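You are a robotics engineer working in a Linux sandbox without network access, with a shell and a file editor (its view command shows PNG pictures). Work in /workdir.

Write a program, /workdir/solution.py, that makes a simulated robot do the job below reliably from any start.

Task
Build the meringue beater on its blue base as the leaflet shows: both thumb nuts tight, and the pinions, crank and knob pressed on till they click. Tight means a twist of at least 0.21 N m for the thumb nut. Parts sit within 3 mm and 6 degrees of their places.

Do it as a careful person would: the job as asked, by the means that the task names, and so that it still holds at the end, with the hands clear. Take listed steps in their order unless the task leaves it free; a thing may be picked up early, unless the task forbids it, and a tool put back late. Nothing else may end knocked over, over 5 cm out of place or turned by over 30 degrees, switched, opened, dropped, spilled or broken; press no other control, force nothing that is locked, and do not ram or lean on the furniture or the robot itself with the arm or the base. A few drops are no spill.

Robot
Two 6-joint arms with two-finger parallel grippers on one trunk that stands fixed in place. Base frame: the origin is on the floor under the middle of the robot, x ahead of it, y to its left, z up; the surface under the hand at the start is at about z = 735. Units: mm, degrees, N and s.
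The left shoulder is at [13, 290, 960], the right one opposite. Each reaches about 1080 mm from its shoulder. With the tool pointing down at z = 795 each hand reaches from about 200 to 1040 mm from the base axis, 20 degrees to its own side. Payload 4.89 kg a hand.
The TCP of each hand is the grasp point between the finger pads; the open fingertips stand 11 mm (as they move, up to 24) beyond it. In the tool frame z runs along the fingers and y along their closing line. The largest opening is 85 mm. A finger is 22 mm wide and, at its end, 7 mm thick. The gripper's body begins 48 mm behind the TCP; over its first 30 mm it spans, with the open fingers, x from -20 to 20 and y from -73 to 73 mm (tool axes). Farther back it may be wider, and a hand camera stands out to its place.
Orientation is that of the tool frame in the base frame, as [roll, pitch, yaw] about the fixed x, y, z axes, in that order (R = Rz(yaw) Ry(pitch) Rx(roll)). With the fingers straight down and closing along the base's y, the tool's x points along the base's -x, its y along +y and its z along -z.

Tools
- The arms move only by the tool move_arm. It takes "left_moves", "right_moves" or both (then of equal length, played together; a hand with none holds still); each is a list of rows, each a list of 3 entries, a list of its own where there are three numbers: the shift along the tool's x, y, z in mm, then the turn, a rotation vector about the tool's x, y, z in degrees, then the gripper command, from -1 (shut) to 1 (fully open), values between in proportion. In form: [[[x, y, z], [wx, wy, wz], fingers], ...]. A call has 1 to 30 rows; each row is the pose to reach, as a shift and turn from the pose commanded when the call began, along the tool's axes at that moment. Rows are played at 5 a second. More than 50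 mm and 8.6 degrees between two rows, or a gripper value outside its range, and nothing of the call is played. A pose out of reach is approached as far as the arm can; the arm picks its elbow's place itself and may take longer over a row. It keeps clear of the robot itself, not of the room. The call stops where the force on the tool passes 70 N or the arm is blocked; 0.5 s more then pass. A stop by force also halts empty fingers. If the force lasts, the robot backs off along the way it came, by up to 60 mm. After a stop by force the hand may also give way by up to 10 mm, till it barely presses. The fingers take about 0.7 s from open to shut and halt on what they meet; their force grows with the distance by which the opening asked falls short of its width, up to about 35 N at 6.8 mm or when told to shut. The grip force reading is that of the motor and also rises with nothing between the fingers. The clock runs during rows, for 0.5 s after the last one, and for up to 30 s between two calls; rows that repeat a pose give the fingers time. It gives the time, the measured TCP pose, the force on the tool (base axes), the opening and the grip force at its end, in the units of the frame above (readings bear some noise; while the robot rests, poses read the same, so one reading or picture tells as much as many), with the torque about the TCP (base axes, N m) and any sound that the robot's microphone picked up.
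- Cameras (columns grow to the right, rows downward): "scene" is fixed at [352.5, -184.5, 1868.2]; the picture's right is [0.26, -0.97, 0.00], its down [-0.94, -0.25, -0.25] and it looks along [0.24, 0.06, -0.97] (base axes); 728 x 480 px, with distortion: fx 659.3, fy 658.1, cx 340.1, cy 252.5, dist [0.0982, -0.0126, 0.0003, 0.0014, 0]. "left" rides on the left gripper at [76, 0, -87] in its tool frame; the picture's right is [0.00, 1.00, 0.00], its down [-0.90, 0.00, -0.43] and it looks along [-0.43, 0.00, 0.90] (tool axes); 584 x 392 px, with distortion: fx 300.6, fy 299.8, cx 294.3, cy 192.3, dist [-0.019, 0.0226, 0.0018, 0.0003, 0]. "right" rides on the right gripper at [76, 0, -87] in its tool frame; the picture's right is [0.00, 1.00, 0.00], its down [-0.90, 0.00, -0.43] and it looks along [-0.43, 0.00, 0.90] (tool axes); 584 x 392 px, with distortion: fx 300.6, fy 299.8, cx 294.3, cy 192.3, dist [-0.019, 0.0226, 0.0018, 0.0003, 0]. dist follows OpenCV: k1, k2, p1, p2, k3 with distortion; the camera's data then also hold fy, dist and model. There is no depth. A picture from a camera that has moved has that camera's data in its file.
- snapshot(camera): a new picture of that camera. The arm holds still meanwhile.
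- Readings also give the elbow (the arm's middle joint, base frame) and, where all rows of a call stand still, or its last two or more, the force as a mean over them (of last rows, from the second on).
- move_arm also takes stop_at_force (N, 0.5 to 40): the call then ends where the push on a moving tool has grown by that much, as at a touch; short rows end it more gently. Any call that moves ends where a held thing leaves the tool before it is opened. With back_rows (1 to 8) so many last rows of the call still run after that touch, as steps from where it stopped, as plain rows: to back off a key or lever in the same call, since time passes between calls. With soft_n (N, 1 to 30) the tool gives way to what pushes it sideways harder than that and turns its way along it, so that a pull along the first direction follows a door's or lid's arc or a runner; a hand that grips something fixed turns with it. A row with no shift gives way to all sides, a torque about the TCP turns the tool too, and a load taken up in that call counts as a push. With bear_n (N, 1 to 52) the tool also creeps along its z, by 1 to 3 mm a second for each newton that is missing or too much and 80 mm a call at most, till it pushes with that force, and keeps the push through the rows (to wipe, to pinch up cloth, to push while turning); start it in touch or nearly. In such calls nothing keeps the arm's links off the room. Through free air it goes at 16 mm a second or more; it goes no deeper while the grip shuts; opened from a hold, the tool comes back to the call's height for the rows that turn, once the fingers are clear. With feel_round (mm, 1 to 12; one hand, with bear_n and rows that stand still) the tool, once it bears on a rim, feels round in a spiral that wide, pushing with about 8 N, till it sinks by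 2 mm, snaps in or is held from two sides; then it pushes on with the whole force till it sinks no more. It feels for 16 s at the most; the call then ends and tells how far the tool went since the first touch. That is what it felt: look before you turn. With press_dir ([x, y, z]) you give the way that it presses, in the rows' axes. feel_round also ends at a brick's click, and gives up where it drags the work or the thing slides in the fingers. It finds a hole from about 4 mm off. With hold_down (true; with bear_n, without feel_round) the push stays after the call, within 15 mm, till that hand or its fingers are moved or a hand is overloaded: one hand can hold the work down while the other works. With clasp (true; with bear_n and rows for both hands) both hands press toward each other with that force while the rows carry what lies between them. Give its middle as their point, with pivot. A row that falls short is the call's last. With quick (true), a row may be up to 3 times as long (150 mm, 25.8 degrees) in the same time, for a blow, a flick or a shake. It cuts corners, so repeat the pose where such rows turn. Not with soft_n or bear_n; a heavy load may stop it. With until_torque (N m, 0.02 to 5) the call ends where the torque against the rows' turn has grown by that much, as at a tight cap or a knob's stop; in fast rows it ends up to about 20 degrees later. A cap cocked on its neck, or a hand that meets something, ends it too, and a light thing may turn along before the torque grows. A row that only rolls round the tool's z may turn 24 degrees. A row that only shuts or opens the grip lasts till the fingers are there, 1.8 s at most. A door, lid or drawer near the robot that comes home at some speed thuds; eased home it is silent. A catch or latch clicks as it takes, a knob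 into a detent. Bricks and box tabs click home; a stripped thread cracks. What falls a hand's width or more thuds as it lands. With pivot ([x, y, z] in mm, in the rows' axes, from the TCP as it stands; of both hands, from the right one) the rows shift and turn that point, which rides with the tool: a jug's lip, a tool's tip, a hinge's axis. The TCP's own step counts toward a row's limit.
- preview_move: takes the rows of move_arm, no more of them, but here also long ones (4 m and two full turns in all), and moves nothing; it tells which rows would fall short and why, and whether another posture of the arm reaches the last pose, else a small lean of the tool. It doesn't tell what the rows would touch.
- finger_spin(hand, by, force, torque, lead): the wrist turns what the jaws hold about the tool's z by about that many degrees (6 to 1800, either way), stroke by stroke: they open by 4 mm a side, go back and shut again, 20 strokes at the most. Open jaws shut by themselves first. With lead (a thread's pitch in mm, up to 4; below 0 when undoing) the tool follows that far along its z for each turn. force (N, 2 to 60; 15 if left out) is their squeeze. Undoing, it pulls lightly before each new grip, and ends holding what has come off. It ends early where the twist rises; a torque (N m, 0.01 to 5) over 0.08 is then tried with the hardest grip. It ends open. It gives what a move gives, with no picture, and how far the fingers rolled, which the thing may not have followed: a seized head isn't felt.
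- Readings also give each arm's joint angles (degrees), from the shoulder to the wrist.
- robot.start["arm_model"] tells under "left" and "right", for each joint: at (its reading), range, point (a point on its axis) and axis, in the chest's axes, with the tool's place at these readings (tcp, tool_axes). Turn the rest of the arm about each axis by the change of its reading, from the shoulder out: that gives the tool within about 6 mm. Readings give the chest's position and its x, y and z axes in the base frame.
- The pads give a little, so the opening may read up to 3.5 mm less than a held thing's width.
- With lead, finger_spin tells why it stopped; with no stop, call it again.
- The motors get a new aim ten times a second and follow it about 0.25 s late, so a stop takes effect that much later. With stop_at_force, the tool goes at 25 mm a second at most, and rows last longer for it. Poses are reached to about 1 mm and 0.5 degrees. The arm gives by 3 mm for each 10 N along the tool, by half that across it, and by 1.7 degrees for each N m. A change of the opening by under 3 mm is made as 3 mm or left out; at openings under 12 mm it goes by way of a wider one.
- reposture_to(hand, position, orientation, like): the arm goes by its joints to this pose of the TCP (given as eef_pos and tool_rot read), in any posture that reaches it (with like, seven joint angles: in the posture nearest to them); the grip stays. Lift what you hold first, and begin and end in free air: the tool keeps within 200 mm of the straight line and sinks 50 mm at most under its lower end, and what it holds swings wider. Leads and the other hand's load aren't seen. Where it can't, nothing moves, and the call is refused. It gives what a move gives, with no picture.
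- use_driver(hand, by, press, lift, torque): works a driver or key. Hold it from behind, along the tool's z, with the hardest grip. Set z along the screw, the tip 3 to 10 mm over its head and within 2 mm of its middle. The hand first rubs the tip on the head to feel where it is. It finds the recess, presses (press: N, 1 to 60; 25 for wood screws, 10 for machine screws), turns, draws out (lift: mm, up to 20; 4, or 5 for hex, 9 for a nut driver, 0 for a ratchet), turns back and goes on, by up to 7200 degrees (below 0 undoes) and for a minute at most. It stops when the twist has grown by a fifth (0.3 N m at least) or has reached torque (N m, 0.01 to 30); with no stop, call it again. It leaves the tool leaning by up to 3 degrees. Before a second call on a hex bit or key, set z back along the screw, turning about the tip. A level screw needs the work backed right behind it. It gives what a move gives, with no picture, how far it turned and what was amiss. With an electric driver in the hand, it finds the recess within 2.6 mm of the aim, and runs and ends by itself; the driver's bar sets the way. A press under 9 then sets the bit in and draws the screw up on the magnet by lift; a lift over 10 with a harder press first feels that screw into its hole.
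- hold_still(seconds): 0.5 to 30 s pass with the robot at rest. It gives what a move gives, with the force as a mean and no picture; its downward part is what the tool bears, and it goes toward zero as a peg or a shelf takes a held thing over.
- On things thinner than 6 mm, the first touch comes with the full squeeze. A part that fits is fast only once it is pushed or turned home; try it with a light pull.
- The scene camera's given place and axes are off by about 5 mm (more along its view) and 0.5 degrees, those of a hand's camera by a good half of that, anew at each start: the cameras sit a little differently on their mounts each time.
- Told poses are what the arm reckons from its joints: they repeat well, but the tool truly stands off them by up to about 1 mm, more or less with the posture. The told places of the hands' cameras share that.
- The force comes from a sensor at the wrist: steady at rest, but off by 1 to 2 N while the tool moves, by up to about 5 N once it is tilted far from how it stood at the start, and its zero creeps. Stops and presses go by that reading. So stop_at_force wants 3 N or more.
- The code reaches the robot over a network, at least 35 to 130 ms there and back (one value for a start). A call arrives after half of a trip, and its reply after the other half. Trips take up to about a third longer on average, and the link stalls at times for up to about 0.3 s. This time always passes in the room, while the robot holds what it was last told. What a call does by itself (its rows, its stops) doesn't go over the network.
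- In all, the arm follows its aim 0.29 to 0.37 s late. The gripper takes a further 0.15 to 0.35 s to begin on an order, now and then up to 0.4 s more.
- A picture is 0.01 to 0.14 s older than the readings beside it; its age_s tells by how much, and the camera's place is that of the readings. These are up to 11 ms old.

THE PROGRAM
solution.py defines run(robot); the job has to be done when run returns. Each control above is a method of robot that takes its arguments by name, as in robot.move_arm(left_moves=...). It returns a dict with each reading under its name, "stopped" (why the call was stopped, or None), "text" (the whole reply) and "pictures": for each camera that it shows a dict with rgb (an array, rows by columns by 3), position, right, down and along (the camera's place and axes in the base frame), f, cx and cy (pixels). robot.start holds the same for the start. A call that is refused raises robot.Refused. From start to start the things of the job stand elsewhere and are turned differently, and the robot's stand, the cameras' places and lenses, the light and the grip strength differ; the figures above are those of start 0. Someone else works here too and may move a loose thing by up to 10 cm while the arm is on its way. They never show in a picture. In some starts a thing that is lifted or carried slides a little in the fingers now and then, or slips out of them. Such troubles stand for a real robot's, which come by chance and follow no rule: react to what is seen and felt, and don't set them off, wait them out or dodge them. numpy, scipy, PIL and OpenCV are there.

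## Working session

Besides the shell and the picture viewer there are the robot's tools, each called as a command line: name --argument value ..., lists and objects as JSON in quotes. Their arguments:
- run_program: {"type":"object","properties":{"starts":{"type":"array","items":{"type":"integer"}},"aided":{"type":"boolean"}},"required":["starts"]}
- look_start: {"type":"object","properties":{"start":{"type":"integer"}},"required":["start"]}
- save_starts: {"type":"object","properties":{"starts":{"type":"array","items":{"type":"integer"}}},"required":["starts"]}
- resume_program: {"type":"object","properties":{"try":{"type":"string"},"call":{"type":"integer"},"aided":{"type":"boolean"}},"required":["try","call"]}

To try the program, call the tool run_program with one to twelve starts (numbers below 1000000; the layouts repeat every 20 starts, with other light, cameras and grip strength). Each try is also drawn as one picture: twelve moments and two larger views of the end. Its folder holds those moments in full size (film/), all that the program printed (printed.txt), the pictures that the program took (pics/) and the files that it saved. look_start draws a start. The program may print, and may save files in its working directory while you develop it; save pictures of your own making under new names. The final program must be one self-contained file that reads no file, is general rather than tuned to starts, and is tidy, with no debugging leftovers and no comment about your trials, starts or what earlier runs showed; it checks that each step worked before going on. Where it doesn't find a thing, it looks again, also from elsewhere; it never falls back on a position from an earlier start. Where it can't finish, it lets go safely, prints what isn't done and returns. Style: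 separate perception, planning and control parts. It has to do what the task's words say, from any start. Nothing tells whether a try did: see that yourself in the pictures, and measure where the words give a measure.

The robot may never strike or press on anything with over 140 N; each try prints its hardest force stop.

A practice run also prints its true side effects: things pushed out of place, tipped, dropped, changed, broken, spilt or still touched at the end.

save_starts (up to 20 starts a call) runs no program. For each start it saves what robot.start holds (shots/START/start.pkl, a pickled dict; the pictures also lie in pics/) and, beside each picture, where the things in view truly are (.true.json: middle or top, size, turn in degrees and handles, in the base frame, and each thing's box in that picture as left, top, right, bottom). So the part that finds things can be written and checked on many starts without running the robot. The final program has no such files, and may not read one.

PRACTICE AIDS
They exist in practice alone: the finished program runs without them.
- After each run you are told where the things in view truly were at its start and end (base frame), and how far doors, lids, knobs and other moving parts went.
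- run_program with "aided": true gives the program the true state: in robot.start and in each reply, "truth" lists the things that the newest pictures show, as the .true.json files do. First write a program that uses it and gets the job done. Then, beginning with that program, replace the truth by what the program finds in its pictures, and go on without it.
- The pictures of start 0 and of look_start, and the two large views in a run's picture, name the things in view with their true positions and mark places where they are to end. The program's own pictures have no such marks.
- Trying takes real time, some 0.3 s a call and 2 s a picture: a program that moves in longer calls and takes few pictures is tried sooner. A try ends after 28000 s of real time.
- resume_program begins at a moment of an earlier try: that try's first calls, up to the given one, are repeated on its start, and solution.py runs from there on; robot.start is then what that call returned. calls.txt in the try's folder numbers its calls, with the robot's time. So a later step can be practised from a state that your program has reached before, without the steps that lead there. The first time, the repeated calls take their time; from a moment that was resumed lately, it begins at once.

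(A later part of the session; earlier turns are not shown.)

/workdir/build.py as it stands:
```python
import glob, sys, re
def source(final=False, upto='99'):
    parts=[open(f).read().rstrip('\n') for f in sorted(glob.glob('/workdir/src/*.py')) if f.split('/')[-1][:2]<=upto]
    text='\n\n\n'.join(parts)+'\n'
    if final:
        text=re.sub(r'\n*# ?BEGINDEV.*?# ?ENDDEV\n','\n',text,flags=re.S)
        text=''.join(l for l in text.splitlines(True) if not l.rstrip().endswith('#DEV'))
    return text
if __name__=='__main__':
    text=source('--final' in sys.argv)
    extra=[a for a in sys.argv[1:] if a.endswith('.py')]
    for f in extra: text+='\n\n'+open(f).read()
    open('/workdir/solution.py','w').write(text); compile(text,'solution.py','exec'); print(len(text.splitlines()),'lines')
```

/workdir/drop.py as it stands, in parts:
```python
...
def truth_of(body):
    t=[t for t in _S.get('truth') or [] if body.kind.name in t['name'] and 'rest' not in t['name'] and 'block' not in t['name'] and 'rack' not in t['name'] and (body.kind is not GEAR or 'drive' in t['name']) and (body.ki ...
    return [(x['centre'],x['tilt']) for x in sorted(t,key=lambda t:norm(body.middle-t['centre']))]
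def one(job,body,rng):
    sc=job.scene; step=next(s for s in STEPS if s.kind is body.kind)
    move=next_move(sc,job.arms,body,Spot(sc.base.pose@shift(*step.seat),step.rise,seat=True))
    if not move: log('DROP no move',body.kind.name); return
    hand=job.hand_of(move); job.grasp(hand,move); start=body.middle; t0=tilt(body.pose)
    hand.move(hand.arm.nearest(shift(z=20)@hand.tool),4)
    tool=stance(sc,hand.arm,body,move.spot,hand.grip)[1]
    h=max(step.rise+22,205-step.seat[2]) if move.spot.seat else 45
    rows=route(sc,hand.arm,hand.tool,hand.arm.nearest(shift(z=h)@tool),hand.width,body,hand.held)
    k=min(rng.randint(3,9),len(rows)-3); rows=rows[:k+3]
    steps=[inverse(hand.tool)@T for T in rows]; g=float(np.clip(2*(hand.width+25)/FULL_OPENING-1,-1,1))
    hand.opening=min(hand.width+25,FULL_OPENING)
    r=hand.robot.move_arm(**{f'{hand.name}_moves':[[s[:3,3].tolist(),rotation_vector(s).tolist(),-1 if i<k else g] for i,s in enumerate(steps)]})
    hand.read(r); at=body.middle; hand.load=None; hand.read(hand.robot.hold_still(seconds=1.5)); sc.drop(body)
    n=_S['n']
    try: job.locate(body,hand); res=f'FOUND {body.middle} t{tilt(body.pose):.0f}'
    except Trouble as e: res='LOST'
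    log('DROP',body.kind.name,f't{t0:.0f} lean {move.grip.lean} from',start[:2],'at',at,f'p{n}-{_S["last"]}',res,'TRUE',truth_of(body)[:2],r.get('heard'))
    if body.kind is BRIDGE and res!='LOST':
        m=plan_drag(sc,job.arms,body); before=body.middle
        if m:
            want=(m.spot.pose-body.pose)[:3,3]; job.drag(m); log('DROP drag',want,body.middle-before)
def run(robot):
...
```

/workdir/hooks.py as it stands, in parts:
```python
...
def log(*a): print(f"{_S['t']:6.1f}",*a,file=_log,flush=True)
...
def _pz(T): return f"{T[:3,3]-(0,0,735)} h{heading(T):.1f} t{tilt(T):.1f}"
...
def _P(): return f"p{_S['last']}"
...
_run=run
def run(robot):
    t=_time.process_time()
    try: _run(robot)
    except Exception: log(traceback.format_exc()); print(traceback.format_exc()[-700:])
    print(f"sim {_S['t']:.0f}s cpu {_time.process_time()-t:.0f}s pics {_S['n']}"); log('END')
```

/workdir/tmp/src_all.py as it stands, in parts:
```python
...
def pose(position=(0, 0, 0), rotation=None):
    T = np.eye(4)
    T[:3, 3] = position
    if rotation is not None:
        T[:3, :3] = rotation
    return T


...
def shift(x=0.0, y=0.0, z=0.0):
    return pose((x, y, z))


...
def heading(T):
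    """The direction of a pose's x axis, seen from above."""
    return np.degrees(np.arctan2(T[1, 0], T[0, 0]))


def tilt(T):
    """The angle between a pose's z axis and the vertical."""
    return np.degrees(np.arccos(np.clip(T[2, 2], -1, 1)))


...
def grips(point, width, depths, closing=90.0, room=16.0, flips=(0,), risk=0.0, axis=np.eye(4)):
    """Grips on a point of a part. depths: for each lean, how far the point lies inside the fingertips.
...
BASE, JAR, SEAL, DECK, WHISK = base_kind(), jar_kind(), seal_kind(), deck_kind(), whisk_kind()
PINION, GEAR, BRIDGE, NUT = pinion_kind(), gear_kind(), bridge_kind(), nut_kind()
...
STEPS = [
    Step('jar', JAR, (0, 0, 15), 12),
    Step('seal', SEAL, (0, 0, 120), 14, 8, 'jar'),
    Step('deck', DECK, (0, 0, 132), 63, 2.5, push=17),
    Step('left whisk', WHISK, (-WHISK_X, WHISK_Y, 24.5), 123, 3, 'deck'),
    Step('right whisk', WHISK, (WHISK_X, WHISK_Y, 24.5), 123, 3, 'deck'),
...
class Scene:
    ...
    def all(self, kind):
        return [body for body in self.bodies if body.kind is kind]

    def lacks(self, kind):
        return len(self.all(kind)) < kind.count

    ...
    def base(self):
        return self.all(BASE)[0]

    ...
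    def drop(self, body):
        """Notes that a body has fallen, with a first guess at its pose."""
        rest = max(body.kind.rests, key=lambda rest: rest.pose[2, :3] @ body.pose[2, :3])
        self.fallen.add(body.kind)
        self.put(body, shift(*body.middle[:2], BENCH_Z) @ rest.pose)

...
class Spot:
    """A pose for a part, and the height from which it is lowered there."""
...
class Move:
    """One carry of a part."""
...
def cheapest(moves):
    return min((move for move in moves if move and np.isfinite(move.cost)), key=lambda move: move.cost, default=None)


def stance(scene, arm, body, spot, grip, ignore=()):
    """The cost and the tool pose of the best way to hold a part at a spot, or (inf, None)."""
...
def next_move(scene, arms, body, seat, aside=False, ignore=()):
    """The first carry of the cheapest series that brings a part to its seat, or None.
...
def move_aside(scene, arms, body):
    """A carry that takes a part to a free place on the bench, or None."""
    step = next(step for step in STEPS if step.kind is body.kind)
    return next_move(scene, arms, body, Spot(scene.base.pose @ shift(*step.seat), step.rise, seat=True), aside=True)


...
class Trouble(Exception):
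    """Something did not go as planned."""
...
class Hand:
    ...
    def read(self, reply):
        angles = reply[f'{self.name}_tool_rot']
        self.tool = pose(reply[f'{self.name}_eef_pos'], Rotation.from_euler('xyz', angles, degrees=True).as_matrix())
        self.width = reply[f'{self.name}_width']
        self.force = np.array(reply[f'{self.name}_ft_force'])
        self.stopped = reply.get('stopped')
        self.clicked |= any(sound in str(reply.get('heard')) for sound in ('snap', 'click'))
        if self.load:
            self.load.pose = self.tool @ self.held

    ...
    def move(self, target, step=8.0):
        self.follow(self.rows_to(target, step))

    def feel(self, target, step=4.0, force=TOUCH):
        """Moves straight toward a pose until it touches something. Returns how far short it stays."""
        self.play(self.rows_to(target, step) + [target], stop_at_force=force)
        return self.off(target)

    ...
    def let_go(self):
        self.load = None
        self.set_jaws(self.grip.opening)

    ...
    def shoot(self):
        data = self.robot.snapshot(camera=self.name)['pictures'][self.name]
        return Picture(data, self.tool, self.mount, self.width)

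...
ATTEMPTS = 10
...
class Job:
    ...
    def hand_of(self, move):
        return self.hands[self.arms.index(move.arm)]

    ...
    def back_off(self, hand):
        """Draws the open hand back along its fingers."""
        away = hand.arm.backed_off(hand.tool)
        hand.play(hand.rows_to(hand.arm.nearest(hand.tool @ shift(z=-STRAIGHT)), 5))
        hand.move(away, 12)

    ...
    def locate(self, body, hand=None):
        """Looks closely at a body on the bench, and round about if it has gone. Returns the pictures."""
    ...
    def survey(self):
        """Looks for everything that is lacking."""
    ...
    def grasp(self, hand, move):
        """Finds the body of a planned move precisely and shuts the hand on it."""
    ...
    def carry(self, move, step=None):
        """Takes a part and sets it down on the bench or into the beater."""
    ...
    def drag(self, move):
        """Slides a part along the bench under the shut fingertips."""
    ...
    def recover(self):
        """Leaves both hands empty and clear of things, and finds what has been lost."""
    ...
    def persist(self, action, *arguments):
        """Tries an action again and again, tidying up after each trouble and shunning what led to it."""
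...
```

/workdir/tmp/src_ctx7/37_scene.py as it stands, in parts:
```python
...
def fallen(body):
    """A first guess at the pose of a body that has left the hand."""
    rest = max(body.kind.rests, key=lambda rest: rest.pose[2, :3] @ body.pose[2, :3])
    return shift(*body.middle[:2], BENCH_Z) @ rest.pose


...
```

View /workdir/tmp/a.png

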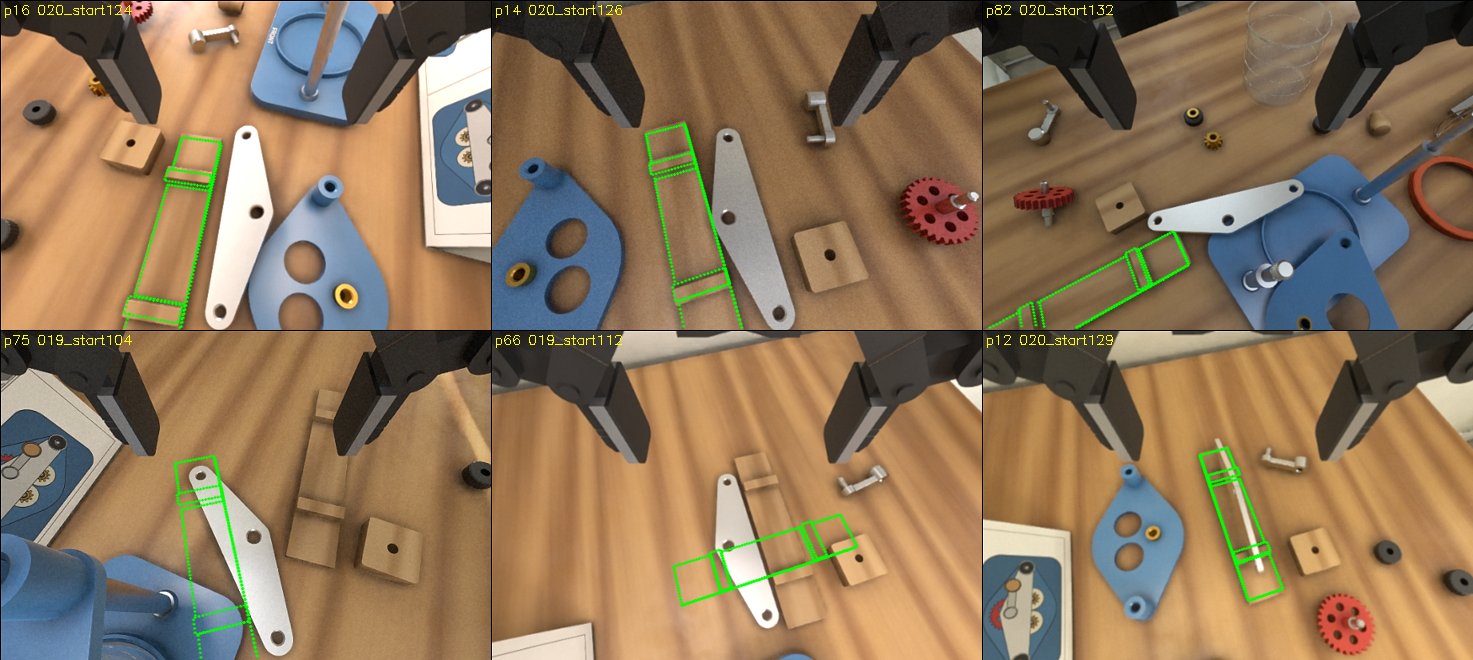

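```bash
cd /workdir
cat > drop2.py <<'EOF'
exec(open('/workdir/drop.py').read().split('def run(')[0])
def right(job,kind):
    sc=job.scene; step=next(s for s in STEPS if s.kind is kind); seat=Spot(sc.base.pose@shift(*step.seat),step.rise,seat=True)
    for _ in range(5):
        if sc.lacks(kind): job.survey()
        if sc.lacks(kind): raise Trouble('lost')
        ms=[(b,next_move(sc,job.arms,b,seat)) for b in sc.all(kind) if tilt(b.pose)>10 or b.pose[2,3]>739]
        if not ms: log('DROP righted',kind.name,[(b.middle,truth_of(b)[:1]) for b in sc.all(kind)]); return
        b,m=ms[0]
        if not m: log('DROP nomove',kind.name,_pz(b.pose)); return
        if m.spot.seat:
            m=move_aside(sc,job.arms,b); log('DROP could seat')
        job.carry(m); job.locate(b); log('DROP after carry',_pz(b.pose),truth_of(b)[:1])
def bridge_test(job):
    sc=job.scene; b=sc.all(BRIDGE)[0]; job.carry(move_aside(sc,job.arms,b)); sc.fallen.add(BRIDGE); job.locate(b)
    for way in ((40,0,0),(-40,0,0)):
        c,arm,tool=min([(*stance(sc,a,b,Spot(b.pose),BRIDGE.drag)[:1],a,stance(sc,a,b,Spot(b.pose),BRIDGE.drag)[1]) for a in job.arms],key=lambda x:x[0])
        before=b.pose; job.drag(Move(0,b,arm,BRIDGE.drag,tool,Spot(shift(*way)@b.pose,rise=0))); log('DROP drag',way,(b.pose-before)[:3,3],heading(b.pose)-heading(before))
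    for gs in (grips((45,5.2,3),38,{0:1.8},closing=82,flips=(0,180)),grips((65,2.4,3),32.3,{0:1.8},closing=82,flips=(0,180)),grips((88,0,3),25.4,{0:1.8},flips=(0,180))):
      try:
        m=cheapest(Move(stance(sc,a,b,Spot(b.pose),g)[0],b,a,g,None,None) for a in job.arms for g in gs); hand=job.hand_of(m)
        job.grasp(hand,m); t0=hand.tool; f0=hand.robot.hold_still(seconds=1)
        hand.move(shift(z=40)@t0,4); f1=hand.robot.hold_still(seconds=1); hand.shoot()
        log('DROP end grip',m.grip.point,hand.width,np.subtract(f1[hand.name+'_ft_force'],f0[hand.name+'_ft_force']),f1[hand.name+'_wrist_torque'],truth_of(b),_P())
        hand.move(shift(z=100)@t0,20); hand.move(shift(z=40)@t0,20); hand.shoot(); log('DROP end grip again',truth_of(b))
        hand.feel(t0,3); hand.let_go(); job.back_off(hand)
      except Trouble:
        with suppress(Trouble): job.recover()
def run(robot):
    job=Job(robot); sc=job.scene; s=int(os.getcwd().split('start')[-1]); rng=random.Random(s)
    job.persist(job.take_stock)
    if s%4==0:
        try: bridge_test(job)
        except Exception: log(traceback.format_exc())
    for kind in (SEAL,PINION,NUT)*(1 if s%4==0 else 2):
        if not sc.all(kind): continue
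        try: one(job,rng.choice(sc.all(kind)),rng)
        except Trouble:
            with suppress(Trouble): job.recover()
        except Exception: log(traceback.format_exc())
        global ATTEMPTS; ATTEMPTS=3
        with suppress(Trouble): job.persist(right,job,kind)
    log('END')
EOF
python3 build.py hooks.py drop2.py
```

```text
2472 lines
```

run_program --starts '[140,143,149,157]' --aided true

```text
start 140: the program ran to its end; ended at 166 s after 70 calls; force stops 0; side effects: none; picture: runs/021_start140/film.png
truly, at the start (base frame, mm): beater base middle [681.0, -56.0, 829.0], turned -89.0 degrees; beater jar middle [477.0, 150.0, 791.0], turned 88.0 degrees; jar seal middle [720.0, 151.0, 741.0], turned -96.0 degrees; gear deck middle [731.0, -306.0, 752.0], turned -93.0 degrees; beater whisk middle [577.0, 204.0, 752.0], turned -123.0 degrees; beater whisk middle [784.0, 182.0, 805.0], turned -165.0 degrees; red drive gear middle [525.0, -447.0, 763.0], turned 151.0 degrees; gear bridge middle [615.0, -304.0, 754.0], turned -90.0 degrees; brass pinion middle [578.0, 68.0, 743.0], turned 165.0 degrees; brass pinion middle [565.0, -131.0, 743.0], turned 48.0 degrees; thumb nut middle [572.0, 160.0, 743.0], turned -10.0 degrees; thumb nut middle [521.0, -8.0, 743.0], turned 145.0 degrees; beater crank middle [410.0, -201.0, 744.0], turned 50.0 degrees; wooden crank knob middle [816.0, 394.0, 746.0], turned -92.0 degrees; gear block middle [537.0, -225.0, 744.0], turned -90.0 degrees; bridge rest middle [609.0, -304.0, 743.0], turned -90.0 degrees
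truly, at the end (base frame, mm): beater base middle [681.0, -56.0, 829.0], turned -89.0 degrees; beater jar middle [477.0, 150.0, 791.0], turned 88.0 degrees; jar seal middle [720.0, 151.0, 741.0], turned -96.0 degrees; gear deck middle [731.0, -306.0, 752.0], turned -93.0 degrees; beater whisk middle [577.0, 204.0, 753.0], turned -123.0 degrees; beater whisk middle [784.0, 182.0, 805.0], turned -165.0 degrees; red drive gear middle [525.0, -447.0, 763.0], turned 151.0 degrees; gear bridge middle [530.0, -193.0, 750.0], turned -162.0 degrees; brass pinion middle [578.0, 68.0, 743.0], turned 165.0 degrees; brass pinion middle [566.0, -130.0, 743.0], turned 49.0 degrees; thumb nut middle [630.0, 100.0, 743.0], turned -13.0 degrees; thumb nut middle [521.0, -8.0, 743.0], turned 145.0 degrees; beater crank middle [434.0, -187.0, 744.0], turned 20.0 degrees; wooden crank knob middle [816.0, 394.0, 746.0], turned -92.0 degrees; whisk rack middle [685.0, 305.0, 800.0], turned -90.0 degrees; gear block middle [541.0, -229.0, 744.0], turned -87.0 degrees

start 143: the program ran to its end; ended at 611 s after 261 calls; force stops 0; side effects: none; picture: runs/021_start143/film.png
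truly, at the start (base frame, mm): beater base middle [679.0, -57.0, 829.0], turned -90.0 degrees; beater jar middle [547.0, 397.0, 791.0], turned 25.0 degrees; jar seal middle [693.0, 143.0, 741.0], turned -105.0 degrees; gear deck middle [739.0, -307.0, 752.0], turned -95.0 degrees; beater whisk middle [771.0, 184.0, 805.0], turned -127.0 degrees; beater whisk middle [785.0, 18.0, 805.0], turned 3.0 degrees; red drive gear middle [451.0, -176.0, 763.0], turned 151.0 degrees; gear bridge middle [631.0, -290.0, 754.0], turned -90.0 degrees; brass pinion middle [451.0, -100.0, 743.0], turned 104.0 degrees; brass pinion middle [498.0, 190.0, 743.0], turned -110.0 degrees; thumb nut middle [555.0, -359.0, 743.0], turned 159.0 degrees; thumb nut middle [543.0, -20.0, 743.0], turned 30.0 degrees; beater crank middle [453.0, -278.0, 744.0], turned 41.0 degrees; wooden crank knob middle [328.0, 49.0, 746.0], turned 116.0 degrees; gear block middle [537.0, -225.0, 744.0], turned -90.0 degrees; bridge rest middle [625.0, -290.0, 743.0], turned -90.0 degrees
truly, at the end (base frame, mm): beater base middle [679.0, -57.0, 829.0], turned -90.0 degrees; beater jar middle [547.0, 397.0, 791.0], turned 25.0 degrees; jar seal middle [388.0, 232.0, 741.0], turned -27.0 degrees; gear deck middle [739.0, -307.0, 752.0], turned -95.0 degrees; beater whisk middle [771.0, 184.0, 805.0], turned -127.0 degrees; beater whisk middle [785.0, 18.0, 805.0], turned 3.0 degrees; red drive gear middle [451.0, -176.0, 763.0], turned 151.0 degrees; gear bridge middle [631.0, -290.0, 754.0], turned -90.0 degrees; brass pinion middle [436.0, -95.0, 743.0], turned 105.0 degrees; brass pinion middle [546.0, 153.0, 743.0], turned -145.0 degrees; thumb nut middle [659.0, -46.0, 758.0], turned 177.0 degrees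; wooden crank knob middle [328.0, 49.0, 746.0], turned 116.0 degrees; leaflet middle [922.0, -40.0, 868.0], turned -90.0 degrees; bridge rest middle [625.0, -290.0, 743.0], turned -90.0 degrees; gear block middle [537.0, -225.0, 744.0], turned -90.0 degrees
Trouble: no camera gets a view of the nut.
Trouble: lost.
Trouble: lost.

start 149: the program ran to its end; ended at 603 s after 255 calls; force stops 0; side effects: beater whisk0 on the floor; picture: runs/021_start149/film.png
truly, at the start (base frame, mm): beater base middle [811.0, -37.0, 829.0], turned -80.0 degrees; beater jar middle [523.0, 72.0, 791.0], turned 25.0 degrees; jar seal middle [754.0, 163.0, 741.0], turned -91.0 degrees; gear deck middle [836.0, -302.0, 752.0], turned 85.0 degrees; beater whisk middle [681.0, 56.0, 805.0], turned 113.0 degrees; beater whisk middle [607.0, 338.0, 805.0], turned 139.0 degrees; red drive gear middle [641.0, -146.0, 763.0], turned 88.0 degrees; gear bridge middle [715.0, -299.0, 754.0], turned -89.0 degrees; brass pinion middle [649.0, 38.0, 743.0], turned 136.0 degrees; brass pinion middle [593.0, -41.0, 743.0], turned 153.0 degrees; thumb nut middle [552.0, -199.0, 743.0], turned -2.0 degrees; thumb nut middle [493.0, -146.0, 743.0], turned 168.0 degrees; beater crank middle [619.0, -359.0, 744.0], turned -32.0 degrees; wooden crank knob middle [450.0, 207.0, 746.0], turned 44.0 degrees; gear block middle [637.0, -225.0, 744.0], turned -90.0 degrees; bridge rest middle [710.0, -299.0, 743.0], turned -89.0 degrees
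truly, at the end (base frame, mm): beater base middle [811.0, -37.0, 829.0], turned -80.0 degrees; beater jar middle [523.0, 72.0, 791.0], turned 25.0 degrees; jar seal middle [723.0, 179.0, 741.0], turned -94.0 degrees; gear deck middle [836.0, -302.0, 752.0], turned 85.0 degrees; beater whisk middle [275.0, -525.0, 18.0], turned -37.0 degrees; beater whisk middle [607.0, 338.0, 805.0], turned 139.0 degrees; red drive gear middle [645.0, -180.0, 760.0], turned 84.0 degrees; gear bridge middle [715.0, -299.0, 754.0], turned -89.0 degrees; brass pinion middle [650.0, 40.0, 743.0], turned 132.0 degrees; brass pinion middle [669.0, -43.0, 745.0], turned 149.0 degrees; thumb nut middle [552.0, -199.0, 743.0], turned -2.0 degrees; thumb nut middle [500.0, -81.0, 749.0], turned 90.0 degrees; beater crank middle [619.0, -359.0, 744.0], turned -32.0 degrees; wooden crank knob middle [450.0, 207.0, 746.0], turned 44.0 degrees; leaflet middle [1016.0, -125.0, 868.0], turned -90.0 degrees; whisk rack middle [785.0, 305.0, 800.0], turned -90.0 degrees
Trouble: the pinion cannot be taken that way.
Trouble: the nut is not where it was.
Trouble: lost.
Trouble: lost.

start 157: the program ran to its end; ended at 583 s after 205 calls; force stops 0; side effects: none; picture: runs/021_start157/film.png
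truly, at the start (base frame, mm): beater base middle [755.0, -39.0, 829.0], turned -88.0 degrees; beater jar middle [464.0, 4.0, 791.0], turned 93.0 degrees; jar seal middle [800.0, 146.0, 741.0], turned -86.0 degrees; gear deck middle [791.0, -263.0, 752.0], turned -87.0 degrees; beater whisk middle [537.0, 238.0, 805.0], turned -7.0 degrees; beater whisk middle [803.0, 167.0, 805.0], turned -180.0 degrees; red drive gear middle [465.0, -282.0, 763.0], turned 78.0 degrees; gear bridge middle [672.0, -310.0, 754.0], turned -83.0 degrees; brass pinion middle [599.0, 17.0, 743.0], turned 94.0 degrees; brass pinion middle [456.0, 113.0, 743.0], turned 134.0 degrees; thumb nut middle [630.0, 74.0, 743.0], turned -6.0 degrees; thumb nut middle [550.0, -134.0, 743.0], turned -26.0 degrees; beater crank middle [677.0, -496.0, 744.0], turned -63.0 degrees; wooden crank knob middle [630.0, 316.0, 746.0], turned 131.0 degrees; whisk rack middle [735.0, 305.0, 800.0], turned -90.0 degrees; bridge rest middle [667.0, -310.0, 743.0], turned -83.0 degrees
truly, at the end (base frame, mm): beater base middle [755.0, -39.0, 829.0], turned -88.0 degrees; beater jar middle [464.0, 4.0, 791.0], turned 93.0 degrees; jar seal middle [800.0, 146.0, 741.0], turned -86.0 degrees; gear deck middle [791.0, -263.0, 752.0], turned -87.0 degrees; beater whisk middle [537.0, 238.0, 805.0], turned -7.0 degrees; beater whisk middle [803.0, 167.0, 805.0], turned -180.0 degrees; red drive gear middle [465.0, -282.0, 763.0], turned 78.0 degrees; gear bridge middle [672.0, -310.0, 754.0], turned -83.0 degrees; brass pinion middle [420.0, -141.0, 743.0], turned -76.0 degrees; brass pinion middle [594.0, -41.0, 746.0], turned 1.0 degrees; thumb nut middle [645.0, 67.0, 743.0], turned -21.0 degrees; thumb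 nut middle [520.0, -151.0, 743.0], turned -9.0 degrees; beater crank middle [677.0, -496.0, 744.0], turned -63.0 degrees; wooden crank knob middle [630.0, 316.0, 746.0], turned 131.0 degrees; leaflet middle [970.0, -7.0, 868.0], turned -90.0 degrees; bridge rest middle [667.0, -310.0, 743.0], turned -83.0 degrees
Trouble: the pinion has moved.
Trouble: the pinion cannot be taken that way.
Trouble: the pinion has moved.
```

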